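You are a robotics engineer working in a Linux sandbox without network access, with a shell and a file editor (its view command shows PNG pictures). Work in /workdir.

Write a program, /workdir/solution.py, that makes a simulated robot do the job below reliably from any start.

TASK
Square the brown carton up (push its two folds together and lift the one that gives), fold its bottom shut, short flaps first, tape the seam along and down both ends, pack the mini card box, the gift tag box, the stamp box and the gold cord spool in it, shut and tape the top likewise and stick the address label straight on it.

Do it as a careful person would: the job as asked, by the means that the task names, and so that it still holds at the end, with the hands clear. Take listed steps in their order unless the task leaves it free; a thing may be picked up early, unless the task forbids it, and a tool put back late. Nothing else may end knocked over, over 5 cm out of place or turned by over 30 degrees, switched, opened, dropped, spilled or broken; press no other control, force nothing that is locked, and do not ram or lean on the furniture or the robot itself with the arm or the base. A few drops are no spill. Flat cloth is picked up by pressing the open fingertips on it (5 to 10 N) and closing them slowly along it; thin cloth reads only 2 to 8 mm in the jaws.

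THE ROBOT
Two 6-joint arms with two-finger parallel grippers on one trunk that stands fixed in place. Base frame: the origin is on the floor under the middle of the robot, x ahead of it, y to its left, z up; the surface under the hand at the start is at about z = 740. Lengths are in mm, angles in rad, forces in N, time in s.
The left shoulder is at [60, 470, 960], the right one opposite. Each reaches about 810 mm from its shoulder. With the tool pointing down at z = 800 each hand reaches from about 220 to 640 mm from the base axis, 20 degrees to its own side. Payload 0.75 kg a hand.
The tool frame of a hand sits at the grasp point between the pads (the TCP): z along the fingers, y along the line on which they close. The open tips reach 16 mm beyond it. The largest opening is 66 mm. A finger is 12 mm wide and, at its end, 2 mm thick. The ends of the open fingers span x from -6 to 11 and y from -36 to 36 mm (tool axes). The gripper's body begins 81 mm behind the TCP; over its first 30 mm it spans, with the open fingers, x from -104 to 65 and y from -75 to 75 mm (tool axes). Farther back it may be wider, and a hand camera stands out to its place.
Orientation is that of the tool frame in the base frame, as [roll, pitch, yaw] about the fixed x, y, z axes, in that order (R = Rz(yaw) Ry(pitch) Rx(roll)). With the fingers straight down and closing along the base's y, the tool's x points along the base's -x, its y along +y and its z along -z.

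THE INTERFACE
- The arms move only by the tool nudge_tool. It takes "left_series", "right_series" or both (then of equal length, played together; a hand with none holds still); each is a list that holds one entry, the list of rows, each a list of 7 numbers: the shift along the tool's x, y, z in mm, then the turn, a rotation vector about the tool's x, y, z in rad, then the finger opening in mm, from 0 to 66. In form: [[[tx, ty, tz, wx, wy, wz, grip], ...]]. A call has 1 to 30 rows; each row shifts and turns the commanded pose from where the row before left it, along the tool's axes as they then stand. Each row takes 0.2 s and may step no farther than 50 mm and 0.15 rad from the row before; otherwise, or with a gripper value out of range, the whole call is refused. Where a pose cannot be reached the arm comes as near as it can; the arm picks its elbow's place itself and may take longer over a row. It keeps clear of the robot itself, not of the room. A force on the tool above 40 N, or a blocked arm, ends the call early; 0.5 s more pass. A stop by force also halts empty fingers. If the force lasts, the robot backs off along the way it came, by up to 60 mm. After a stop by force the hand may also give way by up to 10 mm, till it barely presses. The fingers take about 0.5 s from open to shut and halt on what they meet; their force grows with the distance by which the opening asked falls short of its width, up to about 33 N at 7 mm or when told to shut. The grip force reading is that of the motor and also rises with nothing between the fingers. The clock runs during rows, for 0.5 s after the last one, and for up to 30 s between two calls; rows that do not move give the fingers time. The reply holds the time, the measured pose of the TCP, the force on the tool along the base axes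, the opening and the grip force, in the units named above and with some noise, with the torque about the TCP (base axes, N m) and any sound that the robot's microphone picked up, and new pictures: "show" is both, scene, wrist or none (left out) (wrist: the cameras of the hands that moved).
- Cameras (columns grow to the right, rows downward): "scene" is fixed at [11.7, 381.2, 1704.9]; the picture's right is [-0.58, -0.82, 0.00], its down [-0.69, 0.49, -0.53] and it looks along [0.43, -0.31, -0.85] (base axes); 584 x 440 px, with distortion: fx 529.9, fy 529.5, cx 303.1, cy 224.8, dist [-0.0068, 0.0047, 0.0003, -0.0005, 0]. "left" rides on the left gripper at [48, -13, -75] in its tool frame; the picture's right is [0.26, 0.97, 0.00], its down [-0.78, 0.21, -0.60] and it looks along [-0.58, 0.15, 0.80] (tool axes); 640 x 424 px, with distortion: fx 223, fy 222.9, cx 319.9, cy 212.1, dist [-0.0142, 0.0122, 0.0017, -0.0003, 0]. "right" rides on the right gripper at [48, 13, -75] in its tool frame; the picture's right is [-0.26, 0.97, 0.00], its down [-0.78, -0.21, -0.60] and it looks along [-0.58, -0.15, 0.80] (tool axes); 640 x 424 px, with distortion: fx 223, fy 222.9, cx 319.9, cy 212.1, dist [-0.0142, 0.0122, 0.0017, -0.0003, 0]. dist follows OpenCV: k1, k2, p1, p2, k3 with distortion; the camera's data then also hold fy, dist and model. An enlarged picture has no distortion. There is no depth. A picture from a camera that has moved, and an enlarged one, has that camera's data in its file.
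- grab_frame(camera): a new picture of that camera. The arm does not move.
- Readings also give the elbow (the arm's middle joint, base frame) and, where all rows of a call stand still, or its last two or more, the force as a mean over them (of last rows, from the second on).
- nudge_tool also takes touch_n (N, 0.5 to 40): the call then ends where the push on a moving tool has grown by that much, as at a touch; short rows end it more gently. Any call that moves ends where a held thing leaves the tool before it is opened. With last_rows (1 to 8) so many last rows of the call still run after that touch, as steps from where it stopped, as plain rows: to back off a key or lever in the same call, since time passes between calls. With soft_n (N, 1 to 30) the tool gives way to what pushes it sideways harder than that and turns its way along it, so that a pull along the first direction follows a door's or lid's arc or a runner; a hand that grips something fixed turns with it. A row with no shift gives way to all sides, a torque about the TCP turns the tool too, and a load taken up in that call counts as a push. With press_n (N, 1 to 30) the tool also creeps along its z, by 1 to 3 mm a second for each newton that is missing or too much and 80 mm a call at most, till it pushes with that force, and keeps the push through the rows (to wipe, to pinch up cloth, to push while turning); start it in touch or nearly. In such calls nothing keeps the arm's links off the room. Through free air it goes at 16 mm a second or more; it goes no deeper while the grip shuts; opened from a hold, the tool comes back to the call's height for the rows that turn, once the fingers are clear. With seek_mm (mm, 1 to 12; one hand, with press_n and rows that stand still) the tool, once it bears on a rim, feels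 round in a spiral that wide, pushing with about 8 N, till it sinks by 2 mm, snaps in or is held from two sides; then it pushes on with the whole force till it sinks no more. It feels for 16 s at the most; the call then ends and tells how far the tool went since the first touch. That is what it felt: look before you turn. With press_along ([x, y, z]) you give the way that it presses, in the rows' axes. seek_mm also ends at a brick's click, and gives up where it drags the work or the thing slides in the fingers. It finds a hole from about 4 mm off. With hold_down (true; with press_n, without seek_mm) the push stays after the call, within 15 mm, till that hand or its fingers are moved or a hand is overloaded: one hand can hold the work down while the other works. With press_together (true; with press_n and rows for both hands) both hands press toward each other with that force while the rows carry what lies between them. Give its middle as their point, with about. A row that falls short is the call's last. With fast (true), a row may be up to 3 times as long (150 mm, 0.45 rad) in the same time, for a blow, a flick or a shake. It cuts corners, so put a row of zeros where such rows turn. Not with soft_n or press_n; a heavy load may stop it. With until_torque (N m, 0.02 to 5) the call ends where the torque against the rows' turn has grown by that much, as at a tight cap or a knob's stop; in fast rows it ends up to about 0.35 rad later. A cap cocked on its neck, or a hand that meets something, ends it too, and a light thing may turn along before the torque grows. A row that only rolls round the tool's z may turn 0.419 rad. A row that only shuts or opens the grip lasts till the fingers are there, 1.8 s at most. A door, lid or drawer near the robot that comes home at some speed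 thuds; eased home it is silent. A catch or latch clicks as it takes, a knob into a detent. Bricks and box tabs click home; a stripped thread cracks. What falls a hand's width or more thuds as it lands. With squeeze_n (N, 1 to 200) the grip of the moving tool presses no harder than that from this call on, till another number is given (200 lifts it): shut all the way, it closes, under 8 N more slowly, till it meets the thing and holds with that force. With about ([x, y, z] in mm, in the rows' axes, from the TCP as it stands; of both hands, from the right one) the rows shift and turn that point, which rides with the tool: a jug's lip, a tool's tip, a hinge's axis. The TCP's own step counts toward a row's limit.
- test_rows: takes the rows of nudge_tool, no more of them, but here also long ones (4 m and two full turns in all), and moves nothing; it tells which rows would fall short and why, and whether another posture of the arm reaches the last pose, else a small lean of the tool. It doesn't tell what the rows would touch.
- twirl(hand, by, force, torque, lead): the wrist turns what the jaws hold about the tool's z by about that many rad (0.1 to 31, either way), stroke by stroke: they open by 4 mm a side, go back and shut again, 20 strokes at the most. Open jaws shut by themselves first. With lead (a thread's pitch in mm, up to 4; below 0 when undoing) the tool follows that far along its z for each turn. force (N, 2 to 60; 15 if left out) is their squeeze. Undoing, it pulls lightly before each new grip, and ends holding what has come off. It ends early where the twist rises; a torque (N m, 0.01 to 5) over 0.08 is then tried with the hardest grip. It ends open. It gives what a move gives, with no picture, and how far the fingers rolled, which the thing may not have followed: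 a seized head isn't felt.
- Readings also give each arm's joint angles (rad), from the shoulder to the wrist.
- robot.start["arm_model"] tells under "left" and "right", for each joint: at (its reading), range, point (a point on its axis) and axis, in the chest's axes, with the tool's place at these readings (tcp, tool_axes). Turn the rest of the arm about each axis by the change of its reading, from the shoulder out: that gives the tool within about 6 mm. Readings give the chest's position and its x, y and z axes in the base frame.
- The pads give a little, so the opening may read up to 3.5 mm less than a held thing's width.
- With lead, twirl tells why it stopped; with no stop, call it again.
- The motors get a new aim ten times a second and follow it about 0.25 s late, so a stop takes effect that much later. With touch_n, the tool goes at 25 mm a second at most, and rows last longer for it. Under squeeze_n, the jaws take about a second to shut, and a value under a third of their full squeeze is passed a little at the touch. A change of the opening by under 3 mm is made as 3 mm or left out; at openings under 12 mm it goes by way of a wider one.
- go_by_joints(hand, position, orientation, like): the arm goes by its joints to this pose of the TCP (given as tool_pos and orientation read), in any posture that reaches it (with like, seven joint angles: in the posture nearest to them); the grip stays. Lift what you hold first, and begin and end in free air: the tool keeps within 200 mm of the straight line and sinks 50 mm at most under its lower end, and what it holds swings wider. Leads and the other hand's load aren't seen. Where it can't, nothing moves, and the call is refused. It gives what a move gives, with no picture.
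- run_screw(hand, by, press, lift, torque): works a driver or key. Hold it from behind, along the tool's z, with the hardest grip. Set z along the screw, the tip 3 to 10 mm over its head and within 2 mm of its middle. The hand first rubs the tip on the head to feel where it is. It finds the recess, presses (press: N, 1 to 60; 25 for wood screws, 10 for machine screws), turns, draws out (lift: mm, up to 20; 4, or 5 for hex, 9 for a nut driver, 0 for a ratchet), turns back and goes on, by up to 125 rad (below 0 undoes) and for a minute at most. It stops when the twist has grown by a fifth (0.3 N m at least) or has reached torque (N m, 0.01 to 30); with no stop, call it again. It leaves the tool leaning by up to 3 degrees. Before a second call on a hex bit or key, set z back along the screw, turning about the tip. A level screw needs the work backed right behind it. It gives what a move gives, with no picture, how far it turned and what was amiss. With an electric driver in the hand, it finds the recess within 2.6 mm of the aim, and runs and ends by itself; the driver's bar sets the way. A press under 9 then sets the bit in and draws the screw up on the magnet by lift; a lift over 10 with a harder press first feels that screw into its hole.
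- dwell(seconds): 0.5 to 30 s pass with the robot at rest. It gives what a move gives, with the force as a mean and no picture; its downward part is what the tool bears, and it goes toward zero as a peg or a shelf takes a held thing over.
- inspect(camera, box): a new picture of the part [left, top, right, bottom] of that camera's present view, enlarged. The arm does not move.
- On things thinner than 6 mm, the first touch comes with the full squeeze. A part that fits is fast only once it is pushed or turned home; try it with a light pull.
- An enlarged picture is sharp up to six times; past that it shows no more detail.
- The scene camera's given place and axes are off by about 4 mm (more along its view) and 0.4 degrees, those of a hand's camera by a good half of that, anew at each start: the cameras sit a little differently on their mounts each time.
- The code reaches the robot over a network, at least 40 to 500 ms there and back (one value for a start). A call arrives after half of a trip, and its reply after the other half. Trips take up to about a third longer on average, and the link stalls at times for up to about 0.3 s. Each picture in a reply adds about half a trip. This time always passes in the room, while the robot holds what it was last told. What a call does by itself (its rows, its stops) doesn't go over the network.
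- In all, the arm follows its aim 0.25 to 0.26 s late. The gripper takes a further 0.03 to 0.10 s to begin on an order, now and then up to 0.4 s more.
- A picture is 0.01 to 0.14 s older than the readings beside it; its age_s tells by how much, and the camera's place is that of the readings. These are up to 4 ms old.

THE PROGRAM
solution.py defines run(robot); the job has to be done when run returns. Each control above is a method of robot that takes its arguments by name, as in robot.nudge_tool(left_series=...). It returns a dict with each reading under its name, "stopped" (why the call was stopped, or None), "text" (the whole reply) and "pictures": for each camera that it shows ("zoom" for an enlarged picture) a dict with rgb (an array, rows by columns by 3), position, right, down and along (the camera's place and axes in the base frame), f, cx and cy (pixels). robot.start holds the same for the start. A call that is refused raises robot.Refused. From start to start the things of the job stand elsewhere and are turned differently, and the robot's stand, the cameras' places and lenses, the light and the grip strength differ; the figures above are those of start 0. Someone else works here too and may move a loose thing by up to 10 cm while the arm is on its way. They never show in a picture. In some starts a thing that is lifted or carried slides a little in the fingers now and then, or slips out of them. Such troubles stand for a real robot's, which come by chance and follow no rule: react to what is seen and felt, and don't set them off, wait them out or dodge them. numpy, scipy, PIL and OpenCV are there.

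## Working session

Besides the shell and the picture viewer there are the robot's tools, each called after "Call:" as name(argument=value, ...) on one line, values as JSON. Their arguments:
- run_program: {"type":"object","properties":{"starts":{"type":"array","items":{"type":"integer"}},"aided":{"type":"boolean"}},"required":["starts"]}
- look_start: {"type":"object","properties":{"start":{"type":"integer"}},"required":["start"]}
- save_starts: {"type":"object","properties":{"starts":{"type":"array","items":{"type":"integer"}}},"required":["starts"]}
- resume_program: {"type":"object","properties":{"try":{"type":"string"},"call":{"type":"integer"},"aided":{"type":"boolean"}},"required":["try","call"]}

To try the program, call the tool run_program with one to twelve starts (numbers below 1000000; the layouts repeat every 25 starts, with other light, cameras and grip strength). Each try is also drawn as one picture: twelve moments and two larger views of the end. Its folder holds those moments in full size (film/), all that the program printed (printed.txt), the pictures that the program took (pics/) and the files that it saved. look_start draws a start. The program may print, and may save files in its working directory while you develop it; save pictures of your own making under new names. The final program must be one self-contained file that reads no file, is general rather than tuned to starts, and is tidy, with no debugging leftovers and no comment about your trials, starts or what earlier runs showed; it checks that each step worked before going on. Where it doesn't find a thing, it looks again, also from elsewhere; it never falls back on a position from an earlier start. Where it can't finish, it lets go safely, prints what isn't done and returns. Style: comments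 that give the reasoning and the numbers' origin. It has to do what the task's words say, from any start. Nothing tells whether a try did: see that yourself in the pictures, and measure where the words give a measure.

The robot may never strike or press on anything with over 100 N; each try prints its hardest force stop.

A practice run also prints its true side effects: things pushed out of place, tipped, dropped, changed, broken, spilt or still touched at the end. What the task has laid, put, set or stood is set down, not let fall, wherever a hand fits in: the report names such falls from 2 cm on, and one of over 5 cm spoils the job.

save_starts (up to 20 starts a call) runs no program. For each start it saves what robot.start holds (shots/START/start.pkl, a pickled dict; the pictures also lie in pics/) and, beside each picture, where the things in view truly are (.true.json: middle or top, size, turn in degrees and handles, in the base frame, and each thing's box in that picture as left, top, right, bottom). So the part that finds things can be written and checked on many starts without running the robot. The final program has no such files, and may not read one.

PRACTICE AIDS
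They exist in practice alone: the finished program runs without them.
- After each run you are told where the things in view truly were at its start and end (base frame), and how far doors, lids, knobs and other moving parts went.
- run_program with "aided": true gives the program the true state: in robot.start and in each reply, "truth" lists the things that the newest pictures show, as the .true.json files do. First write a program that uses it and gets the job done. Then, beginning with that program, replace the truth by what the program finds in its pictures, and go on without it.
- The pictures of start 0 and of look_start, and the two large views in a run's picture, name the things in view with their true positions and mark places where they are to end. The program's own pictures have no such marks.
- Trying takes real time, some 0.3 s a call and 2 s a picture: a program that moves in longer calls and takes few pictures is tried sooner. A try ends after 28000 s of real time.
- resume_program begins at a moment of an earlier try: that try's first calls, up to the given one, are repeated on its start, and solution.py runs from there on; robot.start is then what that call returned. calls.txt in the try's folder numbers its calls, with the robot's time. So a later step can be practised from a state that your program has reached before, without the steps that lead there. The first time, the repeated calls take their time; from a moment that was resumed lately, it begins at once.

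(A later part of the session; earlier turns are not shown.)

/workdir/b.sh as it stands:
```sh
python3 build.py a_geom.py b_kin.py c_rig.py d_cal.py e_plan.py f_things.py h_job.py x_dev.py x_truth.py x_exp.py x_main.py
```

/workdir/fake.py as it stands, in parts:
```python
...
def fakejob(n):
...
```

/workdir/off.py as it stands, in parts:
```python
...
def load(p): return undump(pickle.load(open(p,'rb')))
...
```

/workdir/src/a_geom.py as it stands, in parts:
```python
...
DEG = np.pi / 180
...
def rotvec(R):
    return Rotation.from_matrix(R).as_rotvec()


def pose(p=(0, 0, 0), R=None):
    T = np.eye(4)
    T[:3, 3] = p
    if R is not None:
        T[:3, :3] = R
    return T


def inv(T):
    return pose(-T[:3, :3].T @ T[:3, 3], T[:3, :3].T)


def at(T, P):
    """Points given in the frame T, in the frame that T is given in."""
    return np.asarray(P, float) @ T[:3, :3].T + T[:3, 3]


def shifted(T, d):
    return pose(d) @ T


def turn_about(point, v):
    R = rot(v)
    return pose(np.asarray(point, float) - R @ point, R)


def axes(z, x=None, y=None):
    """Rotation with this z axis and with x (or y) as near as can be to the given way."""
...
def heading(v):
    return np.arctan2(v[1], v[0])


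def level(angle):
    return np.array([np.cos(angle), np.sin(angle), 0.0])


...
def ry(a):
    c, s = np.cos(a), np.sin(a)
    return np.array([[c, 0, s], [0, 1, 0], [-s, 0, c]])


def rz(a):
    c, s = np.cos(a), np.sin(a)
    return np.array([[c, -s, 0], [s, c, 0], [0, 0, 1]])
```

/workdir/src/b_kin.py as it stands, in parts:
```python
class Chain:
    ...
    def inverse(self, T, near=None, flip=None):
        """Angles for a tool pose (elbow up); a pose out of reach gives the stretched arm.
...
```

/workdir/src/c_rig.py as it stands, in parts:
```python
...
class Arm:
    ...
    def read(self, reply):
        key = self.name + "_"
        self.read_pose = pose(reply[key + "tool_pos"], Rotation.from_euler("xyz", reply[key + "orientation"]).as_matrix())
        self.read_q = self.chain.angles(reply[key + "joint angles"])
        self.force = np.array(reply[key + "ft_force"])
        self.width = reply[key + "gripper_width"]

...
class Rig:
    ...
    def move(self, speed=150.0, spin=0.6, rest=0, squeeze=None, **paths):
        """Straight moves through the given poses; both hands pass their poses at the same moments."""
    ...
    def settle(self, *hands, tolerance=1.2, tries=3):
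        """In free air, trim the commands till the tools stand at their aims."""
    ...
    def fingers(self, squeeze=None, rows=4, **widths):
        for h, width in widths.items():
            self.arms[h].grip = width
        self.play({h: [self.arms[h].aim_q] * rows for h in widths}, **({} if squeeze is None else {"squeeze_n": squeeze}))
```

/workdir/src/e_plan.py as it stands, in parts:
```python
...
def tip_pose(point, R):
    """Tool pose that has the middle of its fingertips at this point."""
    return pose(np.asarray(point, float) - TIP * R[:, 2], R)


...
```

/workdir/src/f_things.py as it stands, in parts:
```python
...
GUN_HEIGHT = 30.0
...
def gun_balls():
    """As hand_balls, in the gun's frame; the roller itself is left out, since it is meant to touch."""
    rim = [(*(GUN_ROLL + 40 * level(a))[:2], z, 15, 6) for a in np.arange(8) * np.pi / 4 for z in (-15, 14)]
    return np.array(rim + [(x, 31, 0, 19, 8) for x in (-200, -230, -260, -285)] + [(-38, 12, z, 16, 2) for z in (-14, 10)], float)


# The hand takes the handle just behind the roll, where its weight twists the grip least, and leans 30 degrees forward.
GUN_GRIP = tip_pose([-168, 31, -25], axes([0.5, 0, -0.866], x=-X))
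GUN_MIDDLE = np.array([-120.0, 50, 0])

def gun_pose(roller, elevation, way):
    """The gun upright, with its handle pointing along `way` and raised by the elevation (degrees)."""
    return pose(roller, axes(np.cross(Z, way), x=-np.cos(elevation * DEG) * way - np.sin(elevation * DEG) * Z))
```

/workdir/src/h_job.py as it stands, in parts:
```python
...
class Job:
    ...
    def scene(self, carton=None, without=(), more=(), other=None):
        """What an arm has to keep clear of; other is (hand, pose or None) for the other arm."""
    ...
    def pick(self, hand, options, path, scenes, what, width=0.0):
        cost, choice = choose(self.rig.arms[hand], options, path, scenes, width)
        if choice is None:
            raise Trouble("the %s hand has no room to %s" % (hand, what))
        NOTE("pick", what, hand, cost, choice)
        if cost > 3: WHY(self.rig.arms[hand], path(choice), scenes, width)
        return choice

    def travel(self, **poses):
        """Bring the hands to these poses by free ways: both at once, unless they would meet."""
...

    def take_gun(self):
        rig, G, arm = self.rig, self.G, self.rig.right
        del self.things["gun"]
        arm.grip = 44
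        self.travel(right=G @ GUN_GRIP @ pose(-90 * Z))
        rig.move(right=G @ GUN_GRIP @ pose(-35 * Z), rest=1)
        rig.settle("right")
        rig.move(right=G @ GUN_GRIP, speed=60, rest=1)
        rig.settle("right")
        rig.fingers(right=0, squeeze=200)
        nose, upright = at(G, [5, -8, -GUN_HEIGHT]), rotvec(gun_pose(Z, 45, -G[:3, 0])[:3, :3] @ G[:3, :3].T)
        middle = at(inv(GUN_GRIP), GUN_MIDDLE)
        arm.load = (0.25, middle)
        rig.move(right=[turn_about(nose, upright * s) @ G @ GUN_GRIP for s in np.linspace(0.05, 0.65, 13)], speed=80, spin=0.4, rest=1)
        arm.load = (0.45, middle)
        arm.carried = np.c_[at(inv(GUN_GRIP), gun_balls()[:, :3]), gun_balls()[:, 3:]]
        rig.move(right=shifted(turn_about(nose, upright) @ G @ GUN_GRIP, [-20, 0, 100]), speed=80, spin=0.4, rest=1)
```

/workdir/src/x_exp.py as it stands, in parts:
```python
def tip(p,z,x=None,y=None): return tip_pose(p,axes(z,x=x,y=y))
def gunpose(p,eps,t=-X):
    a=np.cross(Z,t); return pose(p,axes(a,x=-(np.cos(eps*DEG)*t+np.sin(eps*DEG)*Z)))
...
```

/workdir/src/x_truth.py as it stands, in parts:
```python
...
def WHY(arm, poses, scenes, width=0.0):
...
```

```bash
cd /workdir && cat src/x_dev.py src/x_truth.py src/x_exp.py src/x_main.py dry.py fake.py t3.py off.py; ls runs
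```

```text
import re, pickle, os, sys, json, traceback, time as _time
np.set_printoptions(linewidth=200, suppress=True, precision=2)
_dbg = []
def DEBUG(d): _dbg.append(d)
class Spy:
    """Counts calls and keeps the newest truth."""
    def __init__(self, robot, n=0):
        self._r, self.n, self.start, self.Refused, self.truth, self.log = robot, n, robot.start, robot.Refused, {}, []
        self._take(robot.start)
    def _take(self, r):
        self.last = r
        if 'time_s' in r: self.t = r['time_s']
        if r.get('pictures'):
            self.fresh = {t['name']: t for t in r.get('truth') or []}
            self.truth.update(self.fresh)
    def __getattr__(self, name):
        f = getattr(self._r, name)
        def g(**kw):
            r = f(**kw); self.n += 1; self._take(r)
            extra = [l for l in r['text'].split('\n') if not re.fullmatch(r'stops so far: \d+, the hardest at \d+ N', l) and not l.startswith(('left_', 'right_', 'time_s', 'chest', 'left joints', 'right joints'))]
            if name == 'nudge_tool' and extra: print('   [call %d] %s' % (self.n, ' | '.join(extra)[:300]))
            return r
        return g
def dump(obj):
    if isinstance(obj, (Rig, Arm, Chain, View)) or type(obj).__name__ in ('Job', 'Carton', 'Gun'):
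        return ('#obj', type(obj).__name__, {k: dump(v) for k, v in obj.__dict__.items() if k not in ('robot', 'left', 'right')})
    if isinstance(obj, dict): return {k: dump(v) for k, v in obj.items()}
    if isinstance(obj, (list, tuple)): return type(obj)(dump(v) for v in obj)
    return obj
def undump(d):
    if isinstance(d, tuple) and len(d) == 3 and isinstance(d[0], str) and d[0] == '#obj':
        o = object.__new__(globals()[d[1]]); o.__dict__.update(undump(d[2]))
        if d[1] == 'Rig': o.left, o.right = o.arms['left'], o.arms['right']
        return o
    if isinstance(d, dict): return {k: undump(v) for k, v in d.items()}
    if isinstance(d, (list, tuple)): return type(d)(undump(v) for v in d)
    return d

def checkpoint(job, name):
    """Save the state so that a later run can resume here."""
    n = job.rig.robot.n
    pickle.dump(dump(dict(job=job, n=n, truth=job.rig.robot.truth)), open('ck_%s.pkl' % name, 'wb'))
    print('== checkpoint %s at call %d, t=%.1f' % (name, n, job.rig.robot.t))
def restore(robot, run, name):
    d = undump(pickle.load(open('/workdir/runs/%s/ck_%s.pkl' % (run, name), 'rb')))
    job = d['job']; job.rig.robot = Spy(robot, d['n']); job.rig.robot.truth = d['truth'] | job.rig.robot.truth
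    for h, a in job.rig.arms.items():
        was = a.read_q; a.read(robot.start)
        if np.abs(was - a.read_q).max() > 0.01: print('!! resume mismatch', h, was, a.read_q)
    return job
def keep(name, obj): pickle.dump(dump(obj), open(name + '.pkl', 'wb'))
def tell(rig, label='', look=True):
    """Print the carton's true state."""
    if look: rig.look('scene')
    T = rig.robot.fresh; s = label + ' [%d]' % rig.robot.n
    if 'brown carton' in T: c = T['brown carton']; s += ' C %s yaw %s tilt %s' % (c['centre'], c['yaw'], c['tilt'])
    if 'brown carton inside' in T: s += ' in %s' % T['brown carton inside']['top']
    for n, t in sorted(T.items()):
        if 'now' in t and abs(t['now']) > 0.5 and n not in ('brown carton back wall',): s += ' %s=%d' % (''.join(w[0] if w not in ('back',) else 'K' for w in n.split()[2:]), t['now'])
    for h, a in rig.arms.items(): s += ' |%s d%s F%s w%.0f' % (h[0], np.round(a.now[:3, 3] - a.aim[:3, 3]), np.round(a.force), a.width)
    print(s)
def gun_truth(rig):
    t = rig.robot.fresh.get('red tape gun'); return t and {k: t[k] for k in ('centre', 'yaw', 'tilt', 'handles') if k in t}

_log = []
_play = Rig.play
def _logged(self, joints, **o):
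    r = _play(self, joints, **o); L = getattr(self.robot, 'last', None)
    if L:
        for h, a in self.arms.items(): _log.append((h, a.read_q, a.chain.inverse(a.command, a.read_q), np.r_[L[h + '_ft_force'], L[h + '_moment']], a.chain.jacobian(a.read_q), a.chain.weight(a.read_q, a.load)))
        pickle.dump(_log, open('log.pkl', 'wb'))
    return r
Rig.play = _logged

WALLS = ('right', 'back', 'left', 'front')
def sym(c, k):
    """the 4 relabelings of a carton (each is its own inverse)"""
    if k & 1: c = c.upended()
    if k & 2: c = Carton(c.T @ pose(R=rz(np.pi)), c.skew, c.folds[:, [2, 3, 0, 1]])
    return c
def true_carton(guess, T):
    def res(x, c0):
        c = Carton(c0.T @ pose(x[:3], rot(x[3:6] / 100)), c0.skew + x[6] / 100, c0.folds); r = [x * 0.003]
        for i, w in enumerate(WALLS):
            t = T.get('brown carton' if i == 3 else 'brown carton %s wall' % w)
            if t: r.append(c.wall(i)[:3, 3] - t['centre'])
            if t and 'axis' in t: r.append(30 * np.cross(c.T[:3, 2], t['axis']))
            if t and i in (0, 2): r.append([2 * (c.skew / DEG - t['now'])])
            if t and i == 1: r.append([2 * (180 - c.skew / DEG - t['now'])])
            for e, n in enumerate(('bottom', 'top')):
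                t = T.get('brown carton %s %s flap' % (w, n))
                if t: r += [c.flap(i, end=e)[:3, 3] - t['pivot'], 0.5 * (at(c.flap(i, t['now'] * DEG, e), [0, 0, 40]) - t['centre'])]
        return np.concatenate(r)
    fits = [(least_squares(res, np.zeros(7), args=(sym(guess, k),), method='lm' if len(res(np.zeros(7), guess)) > 7 else 'trf'), k) for k in range(4)]
    f, k = min(fits, key=lambda f: f[0].cost + 1e-3 * (f[0].x ** 2).sum()); c0 = sym(guess, k); x = f.x
    c = Carton(c0.T @ pose(x[:3], rot(x[3:6] / 100)), c0.skew + x[6] / 100, c0.folds); seen = np.zeros((2, 4))
    for i, w in enumerate(WALLS):
        for e, n in enumerate(('bottom', 'top')):
            t = T.get('brown carton %s %s flap' % (w, n))
            if t: c.folds[e, i] = t['now'] * DEG; seen[e, i] = 1
    return sym(c, k), sym(Carton(c.T, c.skew, seen), k).folds, f.cost
def cstr(c, seen=np.ones((2, 4))):
    f = lambda e: ','.join('%d' % round(a / DEG) if s else '?' for a, s in zip(c.folds[e], seen[e]))
    return 'K%s hd %.0f up%s skew %.0f F0[%s] F1[%s]' % (np.round(c.T[:3, 3]), heading(c.T[:3, 0]) / DEG, np.round(c.T[2, :3] / DEG), c.skew / DEG, f(0), f(1))
def TELL(job, label, guess=None, look=True):
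    rig = job.rig
    if look: rig.look('scene')
    c, seen, cost = true_carton(guess or job.carton, rig.robot.fresh)
    s = '%s [%d] %s' % (label, rig.robot.n, cstr(c, seen)) + (' cost %.0f' % cost if cost > 12 else '')
    for h, a in rig.arms.items(): s += ' |%s d%s w%.0f' % (h[0], np.round(a.now[:3, 3] - a.aim[:3, 3]), a.width)
    print(re.sub(r'\.(?=[ \]])', '', re.sub(r' +', ' ', s)).replace('[ ', '[').replace('-0 ', '0 ').replace('-0]', '0]'))
    return c
def NOTE(*a):
    def f(v):
        if isinstance(v, np.ndarray) and v.shape == (3, 3): return 'z%s y%s' % (np.round(v[:, 2], 2), np.round(v[:, 1], 2))
        if isinstance(v, tuple): return '(' + ','.join(f(u) for u in v) + ')'
        return '%.2f' % v if isinstance(v, float) else str(v)
    print('  ', *map(f, a))
def true_things(job, T):
    fr = lambda t: pose([*t['centre'][:2], TABLE], rz(t['yaw'] * DEG))
    for n, k, top in (('goods tray', 'tray', 40), ('label feeder', 'feeder', 78), ('shirt basket', 'basket', 125)):
        if n in T: s = np.array(T[n]['size']) / 2; job.things[k] = [box(fr(T[n]), [-s[0], -s[1], 0], [s[0], s[1], top])]
    if 'red tape gun' in T: job.G = fr(T['red tape gun']) @ pose([142, -48.5, 30]); job.things['gun'] = gun_boxes(job.G)
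    if 'brown carton' in T and job.carton is None: job.carton = lying_carton(fr(T['brown carton']), 2 * DEG)
def leaflet_box(job, P):
    m = np.median(P, 0); n = np.linalg.svd(P - m)[2][2]; n *= -np.sign(n[0])
    job.things['leaflet'] = [box(pose(m, axes(n, y=Z)), [-230, -170, -5], [230, 170, 5])]
def WHY(arm, poses, scenes, width=0.0):
    Q = []
    for T in poses: Q.append(arm.chain.inverse(T, flip=False))
    M, r, w = arm_balls(arm, Q, width); out = []
    for k, (m, q) in enumerate(zip(M, Q)):
        sc = scenes if isinstance(scenes, Obstacles) else scenes[k]
        s = r + w - sc.distance(m); i = s.argmax()
        if s[i] > 1 or strain(arm.chain, q) > 0.3: out.append('#%d short %.0f ball%s at%s strain %.1f%s' % (k, s[i], np.round(at(inv(poses[k]), m[i])).astype(int), np.round(m[i]).astype(int), strain(arm.chain, q), np.round(q / DEG).astype(int)))
    for o in out[:4]: print('      ', re.sub(' +', ' ', o))
def tip(p,z,x=None,y=None): return tip_pose(p,axes(z,x=x,y=y))
def gunpose(p,eps,t=-X):
    a=np.cross(Z,t); return pose(p,axes(a,x=-(np.cos(eps*DEG)*t+np.sin(eps*DEG)*Z)))
def gerr(job):
    rig=job.rig; g=gun_truth(rig); G=rig.right.now@inv(GUN_GRIP)
    if g:
        c,h=at(inv(G),g['centre']),at(inv(G),g['handles'][0]); d=c-h
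        print('      gun err',np.round(c-[-142,48.5,-1]),'swivel %.1f pry %.1f'%(np.arctan2(d[2],d[0])/DEG,np.arctan2(d[1],d[0])/DEG-10.25),'roller',np.round(G[:3,3]))
def run(robot):
    job=restore(robot,'036_start10','long'); rig=job.rig; L,R=rig.left,rig.right
    c=job.carton; T=c.T; far=T[:3,0]*np.sign(T[0,0]); side=np.cross(Z,far); K=T[:3,3]
    print(job.things.keys())
    # right slides toward the far end
    rig.move(right=shifted(R.aim,50*far),speed=60)
    rig.move(left=shifted(L.aim,70*Z+50*side),speed=80); job.carton=TELL(job,'left off')
    hold=min(job.seam_hold(-40,40,36),key=lambda T:-T[2,0] if 0 else T[2,0]*0+np.abs(L.chain.inverse(T,flip=False)[5]))
    NOTE(hold[:3,:3],np.round(L.chain.inverse(hold,flip=False)/DEG))
    L.grip=36
    rig.move(left=[shifted(hold,60*Z+35*side)],speed=100)
    rig.move(left=[shifted(hold,30*Z+15*side),L.pressing(hold,-16*Z)],speed=60,rest=2); TELL(job,'fork')
    rig.move(right=R.now@pose(-80*Z),speed=80,rest=2); job.carton=TELL(job,'right off')
    NOTE('miss',L.now[:3,3]-hold[:3,3])
    checkpoint(job,'held')
    job.take_gun(); TELL(job,'gun'); gerr(job)
    gp=lambda s,z,e: gun_pose(K+s*far+z*Z,e,-far)@GUN_GRIP
    job.travel(right=gp(165,10,105))
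    rig.move(right=gp(135,4,105),speed=60,rest=1); rig.settle('right'); TELL(job,'near'); gerr(job)
    checkpoint(job,'near')
    zoom=lambda: rig.look('scene',[K+100*far+30*Z+d for d in (-60,60)])
    zoom()
    pt=at(inv(GUN_GRIP),[0,0,0])
    rig.move(right=R.pressing(gp(125,4,105),-4*far,pt),speed=30,rest=3); TELL(job,'press'); gerr(job); zoom()
    for s,z,e,f in ((125,30,105,-4*far),(125,54,100,-4*far),(121,63,90,-3*far-3*Z),(110,66,75,-6*Z),(70,66,55,-6*Z)):
        rig.move(right=R.pressing(gp(s,z,e),f,pt),speed=40,rest=2); TELL(job,'s%d z%d'%(s,z)); gerr(job); zoom()
    checkpoint(job,'top')
# dry run of x_main without physics
exec(open('/workdir/fake.py').read())
class _R: n=0; t=0; truth={}; fresh={}
def restore(robot,run,name):
    d=load('/workdir/runs/%s/ck_%s.pkl'%(run,name)); job=d['job']; job.rig.__class__=FakeRig; job.rig.robot=_R(); job.rig.robot.truth=d['truth']; return job
def checkpoint(job,name): print('ck',name,'rows',getattr(job.rig,'rows',0))
def keep(*a): pass
def gerr(job): pass
exec(open('/workdir/src/x_main.py').read())
t=_time.time(); run(None); print('cpu %.1f'%(_time.time()-t))
# a stand-in robot without physics: arms go exactly where told. For checking plans offline.
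exec(open('/workdir/off.py').read())
class FakeRig(Rig):
    def call(self, control, **kw): return {'stopped': None}
    def look(self, *a, **k): return None
    def play(self, joints, **o):
        n = len(next(iter(joints.values()))); self.rows = getattr(self, 'rows', 0) + n + 4 * int(np.ceil(n / 30))
        for h, qs in joints.items():
            a = self.arms[h]
            for q in qs:
                if a.chain.room(q) < 0.02: print('  !! limit', h, np.round(q / DEG)); break
            for p, q in zip([a.aim_q] + list(qs), qs):
                if np.abs(p - q).max() > 0.3: print('  !! jump', h, np.round(p / DEG), np.round(q / DEG)); break
            a.aim_q = qs[-1]; a.read_q = qs[-1] - a.offset
        return True
def fakejob(n):
    start = pickle.load(open('/workdir/shots/%d/start.pkl' % n, 'rb'))
    class R: pass
    r = R(); r.start = start; job = Job(r); job.rig.__class__ = FakeRig
    T = {}
    for f in glob.glob('/workdir/shots/%d/pics/000_*.true.json' % n):
        for t in json.load(open(f))['things']: T[t['name']] = t
    if 'brown carton' not in T: return None
    c = T['brown carton']
    T.setdefault('red tape gun', dict(centre=[c['centre'][0] + 15, c['centre'][1] - 365, 0], yaw=0))
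    if 'address label' in T: l = T['address label']; T.setdefault('label feeder', dict(centre=[l['centre'][0] + 25, l['centre'][1] - 5, 0], yaw=l['yaw'], size=[120, 118, 75]))
    true_things(job, T); job.truth = T
    job.things['leaflet'] = [box(pose([max(770, c['centre'][0] + 340), 0, 873], axes([-0.9, 0, 0.42], y=Z)), [-300, -150, -5], [300, 150, 5])]
    return job
def TELL(job, label, guess=None, look=True): return guess or job.carton
exec(open('/workdir/off.py').read())
job=load('/workdir/runs/036_start10/ck_long.pkl')['job']; arm=job.rig.right
res=[]
for side in (-1,1):
 for tilt in (0,10,20,30):
  H=tip([-168-(30-tilt)*.75,31,-25],[np.sin(tilt*DEG),0,-np.cos(tilt*DEG)],x=side*X)
  for e0 in (100,):
   way=np.array([(140,2,e0),(125,54,e0-5),(121,63,85),(113,66,70),(80,66,45),(0,66,35),(-113,66,35),(-125,54,30),(-125,2,30),(-125,2,65)],float)
   way=np.array([a+(b-a)*s for a,b in zip(way,way[1:]) for s in (0,.5)]+[way[-1]])
   for flip in (False,True):
    row=[]
    for psi in range(-60,31,10):
     best=(-99,)
     for x in (420,445):
      for y in (-120,-80,-40,0,40):
        d=level(psi*DEG); Q=[]
        for s,z,e in way:
            T=gunpose(np.array([x,y,870.5+z])+s*d,e,-d)@H; Q.append(arm.chain.inverse(T,Q[-1] if Q else None,flip=flip))
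        Q=np.array(Q); c=arm.chain
        m=min((Q-c.limit[:,0]).min()/DEG,(c.limit[:,1]-Q).min()/DEG,np.abs(Q[:,4]).min()/DEG,(606*(1-np.cos((Q[:,2]-c.crook)/2))).min())
        best=max(best,(m,x,y))
     row.append('%3d(%d,%4d)'%best if best[0]>5 else '     .       ')
    if any('(' in r for r in row): print(side,'%2d'%tilt,int(flip),*row)
# offline access to the library
import os
for _p in sorted(os.listdir('/workdir/src')):
    if _p.endswith('.py') and (_p[0]<'x' or _p in('x_dev.py','x_truth.py','x_exp.py')): exec(compile(open('/workdir/src/'+_p).read(),'/workdir/src/'+_p,'exec'))
def load(p): return undump(pickle.load(open(p,'rb')))
def save(name,ims,cols=3,scale=1):
    H=max(i.shape[0] for i in ims); W=max(i.shape[1] for i in ims)
    ims=[cv2.copyMakeBorder(i,0,H-i.shape[0],0,W-i.shape[1],0) for i in ims]
    while len(ims)%cols: ims.append(np.zeros((H,W,3),np.uint8))
    m=np.vstack([np.hstack(ims[i:i+cols]) for i in range(0,len(ims),cols)])
    if scale!=1: m=cv2.resize(m,None,fx=scale,fy=scale,interpolation=cv2.INTER_AREA if scale<1 else cv2.INTER_CUBIC)
    cv2.imwrite('/workdir/v/'+name+'.png',m[:,:,::-1])
def dots(im,uv,c=(0,255,255),r=1):
    for u in np.reshape(uv,(-1,2)):
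        if abs(u).max()<3e3: cv2.circle(im,(int(u[0]*16),int(u[1]*16)),int(r*16),c,-1,cv2.LINE_AA,4)
import glob
if 'Job' not in globals():
    class Job: pass
def pic(path,rig,name):
    from dv import loadpic
    p=loadpic(path)
    if name=='scene': return View(p,rig.scene_pose,name)
    a=rig.arms[name]; q=a.chain.inverse(camera_pose(p)@inv(a.camera),flip=False)
    return View(p,a.chain.forward(q+a.offset)@a.camera@a.mount,name)
def rect(v,T,xr,yr,st=0.5,grid=20):
    """view drawn on the x-y plane of T, with a grid"""
    u,w=np.meshgrid(np.arange(xr[0],xr[1],st),np.arange(yr[1],yr[0],-st)); im=sample(v.rgb,v.project(at(T,np.stack([u,w,0*u],-1)))).copy()
    ov=im.copy()
    for x in range(int(np.ceil(xr[0]/grid))*grid,xr[1],grid):
        c=int((x-xr[0])/st); ov[:,c]=(0,255,255); cv2.putText(im,str(x),(c+1,10),0,0.33,(255,255,255),1)
    for y in range(int(np.ceil((yr[0]+1)/grid))*grid,yr[1]+1,grid):
        c=int((yr[1]-y)/st); ov[c]=(0,255,255); cv2.putText(im,str(y),(1,c-1),0,0.33,(255,255,255),1)
    return cv2.addWeighted(im,0.75,ov,0.25,0)
003_start0
004_start0
005_start10
005_start4
006_start1
006_start2
007_start10
007_start4
008_start10
009_start10
010_start10
011_start10
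012_start10
013_start10
014_start10
015_start10
016_start10
017_start10
018_start10
019_start10
020_start10
021_start10
022_start10
023_start10
024_start10
025_start10
026_start10
027_start10
028_start10
029_start10
030_start10
031_start10
032_start10
033_start10
034_start10
035_start10
036_start10
```

View /workdir/start0/pics/000_scene.png

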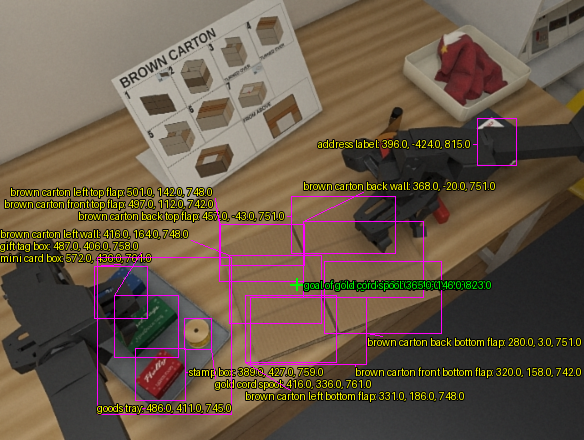

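```bash
cd /workdir && ls runs/036_start10 runs/036_start10/pics | head -80; ls v | tail -50; python3 - <<'E'
import json
T=json.load(open('shots/10/pics/000_scene.true.json'))
for t in T['things']: print({k:v for k,v in t.items() if k!='box'})
E
```

```text
runs/036_start10:
calls.txt
ck_long.pkl
ck_s1.pkl
ck_short.pkl
ck_swung.pkl
film
film.png
pics
printed.txt
solution.py

runs/036_start10/pics:
121_scene.json
121_scene.png
129_scene.json
129_scene.png
135_scene.json
135_scene.png
137_scene.json
137_scene.png
139_scene.json
139_scene.png
141_scene.json
141_scene.png
143_scene.json
143_scene.png
145_scene.json
145_scene.png
147_scene.json
147_scene.png
149_scene.json
149_scene.png
153_scene.json
153_scene.png
159_scene.json
159_scene.png
161_scene.json
161_scene.png
163_scene.json
163_scene.png
165_scene.json
165_scene.png
167_scene.json
167_scene.png
169_scene.json
169_scene.png
171_scene.json
171_scene.png
173_scene.json
173_scene.png
177_scene.json
177_scene.png
178_zoom.json
178_zoom.png
187_scene.json
187_scene.png
191_scene.json
191_scene.png
193_scene.json
193_scene.png
195_scene.json
195_scene.png
197_scene.json
197_scene.png
199_scene.json
199_scene.png
201_scene.json
201_scene.png
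203_scene.json
203_scene.png
205_scene.json
205_scene.png
206_zoom.json
206_zoom.png
005_start10.pkl
005_start4.pkl
a.png
c10.txt
c4.txt
m.png
m0.png
m18.png
m9.png
o.png
s0.png
{'name': 'brown carton', 'centre': [498.0, 40.0, 742.0], 'size': [220.0, 101.0, 4.0], 'yaw': -90.0, 'tilt': 0, 'foot_top_z': [740.0, 743.0]}
{'name': 'mini card box', 'centre': [588.0, 295.0, 761.0], 'size': [120.0, 56.0, 34.0], 'yaw': -88.0, 'tilt': 0, 'foot_top_z': [744.0, 778.0]}
{'name': 'brown carton inside', 'top': [453.0, 40.0, 823.0], 'size': [208.0, 148.0], 'yaw': -90.0}
{'name': 'gift tag box', 'centre': [498.0, 290.0, 758.0], 'size': [104.0, 54.0, 28.0], 'yaw': -93.0, 'tilt': 0, 'foot_top_z': [744.0, 772.0]}
{'name': 'stamp box', 'centre': [410.0, 338.0, 759.0], 'size': [70.0, 48.0, 30.0], 'yaw': -86.0, 'tilt': 0, 'foot_top_z': [744.0, 774.0]}
{'name': 'gold cord spool', 'centre': [410.0, 243.0, 761.0], 'size': [46.0, 46.0, 34.0], 'yaw': 90.0, 'tilt': 0, 'foot_top_z': [744.0, 778.0]}
{'name': 'address label', 'centre': [447.0, -495.0, 815.0], 'size': [76.0, 114.0, 0.0], 'yaw': -90.0, 'tilt': 0, 'foot_top_z': [814.0, 816.0]}
{'name': 'goods tray', 'centre': [498.0, 295.0, 745.0], 'size': [190.0, 270.0, 10.0], 'yaw': -90.0, 'tilt': 0, 'foot_top_z': [740.0, 750.0]}
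{'name': 'brown carton back bottom flap', 'centre': [407.0, -120.0, 751.0], 'handles': [[374.0, -156.0, 751.0]], 'moves': 'turns', 'axis': [0.0, -1.0, 0.0], 'pivot': [447.0, -120.0, 751.0], 'now': 0.0, 'shut_open': [90.0, 0.0]}
{'name': 'brown carton right bottom flap', 'centre': [411.0, -150.0, 745.0], 'handles': [[378.0, -124.0, 744.0]], 'moves': 'turns', 'axis': [0.0, 1.0, -0.03], 'pivot': [451.0, -150.0, 745.0], 'now': -0.0, 'shut_open': [90.0, 0.0]}
{'name': 'brown carton front bottom flap', 'centre': [407.0, 40.0, 742.0], 'handles': [[374.0, 76.0, 742.0]], 'moves': 'turns', 'axis': [0.0, 1.0, 0.0], 'pivot': [447.0, 40.0, 742.0], 'now': 0.0, 'shut_open': [90.0, 0.0]}
{'name': 'brown carton left bottom flap', 'centre': [411.0, 70.0, 748.0], 'handles': [[378.0, 44.0, 749.0]], 'moves': 'turns', 'axis': [0.0, -1.0, 0.03], 'pivot': [451.0, 70.0, 748.0], 'now': 0.0, 'shut_open': [90.0, 0.0]}
{'name': 'brown carton back wall', 'centre': [498.0, -120.0, 751.0], 'moves': 'turns', 'axis': [-1.0, 0.0, 0.0], 'pivot': [498.0, -230.0, 749.0], 'now': 178.0, 'shut_open': [90.0, 0.0]}
{'name': 'brown carton right wall', 'centre': [498.0, -150.0, 745.0], 'moves': 'turns', 'axis': [-1.0, 0.0, 0.0], 'pivot': [498.0, -70.0, 743.0], 'now': 2.0, 'shut_open': [90.0, 0.0]}
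{'name': 'brown carton left wall', 'centre': [498.0, 70.0, 748.0], 'moves': 'turns', 'axis': [-1.0, 0.0, 0.0], 'pivot': [498.0, -10.0, 749.0], 'now': 2.0, 'shut_open': [90.0, 0.0]}
{'name': 'brown carton back top flap', 'centre': [589.0, -120.0, 751.0], 'handles': [[622.0, -120.0, 751.0]], 'moves': 'turns', 'axis': [0.0, 1.0, 0.0], 'pivot': [549.0, -120.0, 751.0], 'now': 0.0, 'shut_open': [90.0, 0.0]}
```

```bash
cd /workdir && cat > t3.py <<'E'
exec(open('/workdir/fake.py').read())
job=load('/workdir/runs/036_start10/ck_long.pkl')['job']; arm=job.rig.right; c=arm.chain
def margin(Q):
    Q=np.array(Q)
    return min((Q-c.limit[:,0]).min()/DEG,(c.limit[:,1]-Q).min()/DEG,np.abs(Q[:,4]).min()/DEG,(606*(1-np.cos((Q[:,2]-c.crook)/2))).min())
grip=lambda tilt,yaw=0: tip([-168-max(0,30-tilt)*.75,31,-25],rz(yaw*DEG)@[np.sin(tilt*DEG),0,-np.cos(tilt*DEG)],y=rz(yaw*DEG)@-Y)
e0=100
way=np.array([(140,2,e0),(125,54,e0-5),(121,63,85),(113,66,70),(80,66,45),(0,66,35),(-113,66,35),(-125,54,30),(-125,2,30),(-125,2,65)],float)
way=np.array([a+(b-a)*s for a,b in zip(way,way[1:]) for s in (0,.5)]+[way[-1]])
for tilt in (22,26,30,35,40):
    H=grip(tilt); row=[]
    for x,y,psi in ((429,-9,-38),(435,-40,-40),(440,-60,-45),(420,-20,-35),(420,20,-30),(420,-60,-50)):
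        d=level(psi*DEG)
        Q=[c.inverse(gunpose(np.array([x,y,870.5+z])+s*d,e,-d)@H,flip=False) for s,z,e in way]
        row.append('%3d'%margin(Q))
    print(tilt,*row)
print(np.round(np.array(Q)/DEG))
for n in range(25):
    j=fakejob(n)
    if j is None: continue
    row=[]
    for tilt in (22,26,30,35,40):
        q=c.inverse(j.G@grip(tilt),flip=False); row.append('%3d %s'%(margin([q]),np.round(q[3:]/DEG).astype(int)))
    print(n,np.round(j.G[:2,3]),round(heading(j.G[:3,0])/DEG),*row)
E
python3 t3.py
```

```text
22  10   9   8   9   7   9
26  16  15  14  14  14  15
30  22  21  21  20  20  16
35  19  23  20  26  25   0
40   6  19  11  23  15   0
[[ 21.  14.  89.  38.  36. -38.]
 [ 23.  12.  86.  30.  38. -30.]
 [ 26.  10.  83.  22.  40. -22.]
 [ 30.   9.  83.  12.  39. -16.]
 [ 34.   8.  83.   2.  39.  -9.]
 [ 40.   8.  84. -13.  39.   1.]
 [ 47.   8.  84. -28.  40.  11.]
 [ 57.  12.  84. -49.  47.  24.]
 [ 66.  18.  82. -64.  56.  31.]
 [ 73.  25.  75. -67.  64.  32.]
 [ 78.  33.  65. -70.  71.  30.]
 [ 83.  42.  48. -68.  78.  24.]
 [ 87.  62.  11. -67.  89.   9.]
 [ 88.  64.  11. -69.  89.  10.]
 [ 89.  65.  11. -71.  90.  10.]
 [ 89.  68.  11. -71.  89.  12.]
 [ 89.  70.  11. -71.  88.  14.]
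 [ 85.  47.  44. -61.  76.  33.]
 [ 78.  31.  63. -51.  61.  42.]]
0 [ 566. -278.] 0  19 [-48  20 -94]  19 [-64  19 -77]  20 [-80  21 -60]  24 [-96  25 -42]  30 [-107   30  -30]
1 [ 535. -286.] 0  18 [-56  18 -84]  19 [-73  19 -66]  21 [-87  22 -50]  26 [-101   26  -34]  32 [-109   32  -24]
2 [ 596. -421.] 4   3 [ -53    4 -120]   5 [-136    6  -36]  11 [-157   12  -15]  10 [-164   21   -7]   8 [-167   30   -4]
3 [ 650. -336.] 0  17 [ -33   18 -124]  14 [ -51   15 -105]  13 [-75  14 -81]  16 [-104   17  -51]  22 [-122   22  -32]
4 [ 521. -256.] 0  21 [-52  21 -83]  22 [-66  22 -68]  24 [-78  24 -54]  28 [-91  28 -39]  33 [-99  33 -29]
5 [ 632. -356.] 0  14 [ -38   15 -120]  12 [-62  12 -96]  12 [-90  13 -67]  17 [-117   17  -39]  24 [-131   24  -24]
6 [ 627. -206.] 0  30 [ -31   30 -111]  27 [ -41   28 -101]  26 [-53  27 -89]  26 [-68  27 -72]  29 [-83  29 -57]
7 [ 645. -270.] 0  24 [ -32   24 -117]  21 [ -45   21 -104]  20 [-61  20 -88]  21 [-82  21 -65]  24 [-99  25 -47]
8 [ 591. -282.] 0  19 [ -43   20 -102]  18 [-60  19 -85]  19 [-77  20 -67]  22 [-96  23 -47]  28 [-108   28  -33]
9 [ 601. -344.] 0  14 [ -48   14 -106]  13 [-73  13 -80]  14 [-97  15 -55]  20 [-118   20  -33]  27 [-129   27  -21]
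10 [ 655. -374.] 0  15 [ -30   15 -131]  11 [ -52   12 -109]  10 [-85  11 -76]  14 [-119   15  -41]  21 [-135   22  -24]
11 [ 642. -402.] 0  11 [ -32   12 -132]   8 [ -63    8 -101]   9 [-105    9  -59]  15 [-135   15  -28]  23 [-146   23  -16]
12 [ 580. -374.] 0  10 [-61  11 -95]  11 [-94  11 -62]  15 [-116   15  -38]  22 [-132   22  -22]  30 [-139   30  -13]
13 [ 601. -234.] -5  30 [ -35   30 -101]  28 [-45  29 -90]  28 [-56  28 -79]  29 [-69  30 -65]  32 [-81  33 -52]
14 [ 626. -454.] 0   6 [ -29    7 -143]   3 [-96   4 -75]   8 [-146    8  -25]  14 [-160   17  -11]  10 [-165   26   -6]
15 [ 581. -223.] 7  19 [ -40   20 -107]  18 [-57  18 -90]  18 [-75  19 -71]  21 [-95  22 -50]  26 [-109   27  -35]
16 [ 615. -364.] 0  13 [ -44   13 -114]  11 [-72  11 -85]  13 [-101   13  -56]  18 [-123   19  -32]  25 [-135   26  -19]
17 [ 630. -248.] -1  26 [ -33   26 -112]  24 [-45  24 -99]  23 [-59  23 -85]  24 [-77  24 -66]  27 [-92  27 -50]
18 [ 605. -276.] 0  21 [ -40   21 -107]  19 [-55  20 -90]  19 [-72  20 -73]  22 [-92  22 -52]  27 [-105   27  -37]
19 [ 622. -280.] 3  19 [ -36   19 -116]  16 [-54  17 -98]  16 [-75  16 -77]  19 [-99  19 -51]  24 [-114   24  -34]
20 [ 589. -384.] 0  10 [ -58   10 -100]  10 [-94  10 -64]  13 [-119   14  -38]  21 [-135   21  -21]  29 [-142   29  -12]
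21 [ 556. -354.] 0  12 [-67  12 -83]  13 [-94  14 -56]  17 [-112   17  -37]  24 [-125   24  -22]  32 [-132   32  -13]
22 [ 656. -250.] 0  26 [ -29   27 -119]  24 [ -41   24 -107]  22 [-55  22 -93]  22 [-74  22 -73]  24 [-92  25 -55]
23 [ 623. -292.] -10  29 [ -35   29 -102]  27 [-46  28 -91]  27 [-57  27 -79]  28 [-71  29 -64]  31 [-83  32 -51]
```

```bash
cd /workdir && python3 - <<'E'
import re
p='src/f_things.py'; s=open(p).read()
a=s.index("# The hand takes the handle"); b=s.index("GUN_MIDDLE")
s=s[:a]+'''def gun_grip(tilt):
    """The hand takes the handle just behind the roll, where the weight twists the grip least, leaning forward (degrees)."""
    return tip_pose([-168, 31, -25], axes(ry(-tilt * DEG) @ -Z, y=-Y))


'''+s[b:]
open(p,'w').write(s)
p='src/h_job.py'; s=open(p).read()
a=s.index("    def take_gun(self):")
s=s[:a]+'''    def plan_gun(self, G):
        """Tool poses from the grip on the lying gun to the gun upright in the air; it is tipped up over its nose."""
        nose = at(G, [5, -8, -GUN_HEIGHT])

        def raising(choice, shares=(0, 0.33, 0.65)):
            tilt, elevation, veer = choice
            upright = rotvec(gun_pose(Z, elevation, rz(veer * DEG) @ -G[:3, 0])[:3, :3] @ G[:3, :3].T)
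            poses = [turn_about(nose, upright * s) @ G @ gun_grip(tilt) for s in (*shares, 1)]
            return poses[:-1] + [shifted(poses[-1], [-20, 0, 110])]

        options = [(abs(tilt - 35) / 8 + abs(elevation - 50) / 40 + abs(veer + 15) / 50, (tilt, elevation, veer))
                   for tilt in (30, 35, 40) for elevation in (45, 60, 75) for veer in (15, 0, -15, -30, -45)]
        choice = self.pick("right", options, raising, self.scene(without=["gun"]), "take up the tape gun", 22.0)
        return gun_grip(choice[0]), raising(choice, np.linspace(0, 0.65, 14))

    def take_gun(self):
        rig, arm = self.rig, self.rig.right
        self.grip, poses = self.plan_gun(self.G)
        arm.grip = 44
        self.travel(right=poses[0] @ pose(-90 * Z))
        del self.things["gun"]
        rig.move(right=poses[0] @ pose(-35 * Z), rest=1)
        rig.settle("right")
        rig.move(right=poses[0], speed=60, rest=1)
        rig.settle("right")
        rig.fingers(right=0, squeeze=200)
        middle = at(inv(self.grip), GUN_MIDDLE)
        arm.load = (0.25, middle)
        rig.move(right=poses[1:-1], speed=80, spin=0.4, rest=1)
        arm.load = (0.45, middle)
        arm.carried = np.c_[at(inv(self.grip), gun_balls()[:, :3]), gun_balls()[:, 3:]]
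        rig.move(right=poses[-1], speed=80, spin=0.4, rest=1)
'''
open(p,'w').write(s)
p='src/x_exp.py'; s=open(p).read()
s=s.replace("inv(GUN_GRIP)","inv(job.grip)")
open(p,'w').write(s)
p='src/x_main.py'; s=open(p).read()
s=s.replace("@GUN_GRIP","@job.grip").replace("inv(GUN_GRIP)","inv(job.grip)")
open(p,'w').write(s)
E
sh b.sh && python3 dry.py
```

```text
dict_keys(['table', 'stand', 'leaflet', 'tray', 'feeder', 'gun'])
   z[ 0.51 -0.39 -0.77] y[0.61 0.79 0.  ] [-58.  21.  94.  27.  29. -40.]
   miss [ -5.99  13.1  -30.34]
ck held rows 55Traceback (most recent call last):
  File "/workdir/dry.py", line 10, in <module>
    t=_time.time(); run(None); print('cpu %.1f'%(_time.time()-t))
                    ~~~^^^^^^
  File "<string>", line 16, in run
  File "/workdir/src/h_job.py", line 348, in take_gun
    self.grip, poses = self.plan_gun(self.G)
                       ~~~~~~~~~~~~~^^^^^^^^
  File "/workdir/src/h_job.py", line 343, in plan_gun
    choice = self.pick("right", options, raising, self.scene(without=["gun"]), "take up the tape gun", 22.0)
  File "/workdir/src/h_job.py", line 31, in pick
    raise Trouble("the %s hand has no room to %s" % (hand, what))
Trouble: the right hand has no room to take up the tape gun
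```

```bash
cd /workdir && cat > t2.py <<'E'
exec(open('/workdir/fake.py').read())
job=load('/workdir/runs/036_start10/ck_long.pkl')['job']; arm=job.rig.right; c=arm.chain; G=job.G
print(G)
nose = at(G, [5, -8, -GUN_HEIGHT])
for ch in ((35,45,0),(35,60,-30),(35,75,-30),(40,60,-15)):
    tilt, elevation, veer = ch
    upright = rotvec(gun_pose(Z, elevation, rz(veer * DEG) @ -G[:3, 0])[:3, :3] @ G[:3, :3].T)
    poses = [turn_about(nose, upright * s) @ G @ gun_grip(tilt) for s in (0,.15,.33,.5,.65, 1)]
    poses= poses[:-1] + [shifted(poses[-1], [-20, 0, 110])]
    print(ch); print(np.round([c.inverse(T,flip=False)/DEG for T in poses]))
    WHY(arm,poses,job.scene(without=['gun']),22.)
E
python3 t2.py
```

```text
[[   1.     0.     0.   665. ]
 [   0.     1.     0.  -393.5]
 [   0.     0.     1.   770. ]
 [   0.     0.     0.     1. ]]
(35, 45, 0)
[[  19.   30.  124. -125.   13.  -39.]
 [  15.   25.  122.    4.    2. -159.]
 [   9.   23.  117.   53.   18.  162.]
 [   3.   23.  112.   59.   32.  165.]
 [  -3.   25.  107.   65.   44.  170.]
 [ -16.   19.   98.   72.   70. -162.]]
       #0 short 12 ball[ -8 62 -86] at[ 432 -424 824] strain 1.1[ 19 30 124 -125 13 -39]
       #1 short -1 ball[ -8 62 -86] at[ 438 -423 841] strain 100.0[ 15 25 122 4 2 -159]
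       #2 short -18 ball[ -8 62 -86] at[ 448 -428 859] strain 0.5[ 9 23 117 53 18 162]
       #3 short -32 ball[ -8 62 -86] at[ 458 -437 874] strain 0.4[ 3 23 112 59 32 165]
(35, 60, -30)
[[  19.   30.  124. -125.   13.  -39.]
 [  18.   26.  120.  -77.    4.  -71.]
 [  16.   24.  115.   37.   10. -167.]
 [  11.   23.  110.   55.   19. -168.]
 [   7.   23.  106.   66.   26. -163.]
 [  -4.   13.  100.   70.   41. -126.]]
       #0 short 12 ball[ -8 62 -86] at[ 432 -424 824] strain 1.1[ 19 30 124 -125 13 -39]
       #1 short -12 ball[ -8 62 -86] at[ 436 -404 837] strain 100.0[ 18 26 120 -77 4 -71]
       #2 short -36 ball[ 8 62 -86] at[ 458 -395 862] strain 100.0[ 16 24 115 37 10 -167]
       #3 short -53 ball[ 8 62 -86] at[ 470 -389 880] strain 0.8[ 11 23 110 55 19 -168]
(35, 75, -30)
[[  19.   30.  124. -125.   13.  -39.]
 [  19.   26.  118.  -35.    7. -112.]
 [  16.   25.  108.   19.   19. -145.]
 [  11.   25.   99.   34.   31. -142.]
 [   5.   28.   92.   45.   39. -135.]
 [  -8.   24.   78.   58.   57. -100.]]
       #0 short 12 ball[ -8 62 -86] at[ 432 -424 824] strain 1.1[ 19 30 124 -125 13 -39]
       #1 short -22 ball[ -8 62 -86] at[ 440 -398 845] strain 100.0[ 19 26 118 -35 7 -112]
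(40, 60, -15)
[[  20.   31.  127. -141.   20.  -22.]
 [  19.   26.  123. -123.    7.  -27.]
 [  15.   22.  116.   30.    9. -165.]
 [  10.   22.  109.   45.   22. -165.]
 [   5.   23.  104.   53.   32. -159.]
 [  -9.   17.   90.   60.   56. -126.]]
       #0 short 13 ball[ -8 62 -86] at[ 425 -424 818] strain 0.2[ 20 31 127 -141 20 -22]
       #1 short -10 ball[ -8 62 -86] at[ 432 -408 838] strain 100.0[ 19 26 123 -123 7 -27]
       #2 short -36 ball[ 8 62 -86] at[ 457 -405 870] strain 100.0[ 15 22 116 30 9 -165]
       #3 short -55 ball[ 8 62 -86] at[ 472 -406 891] strain 0.4[ 10 22 109 45 22 -165]
```

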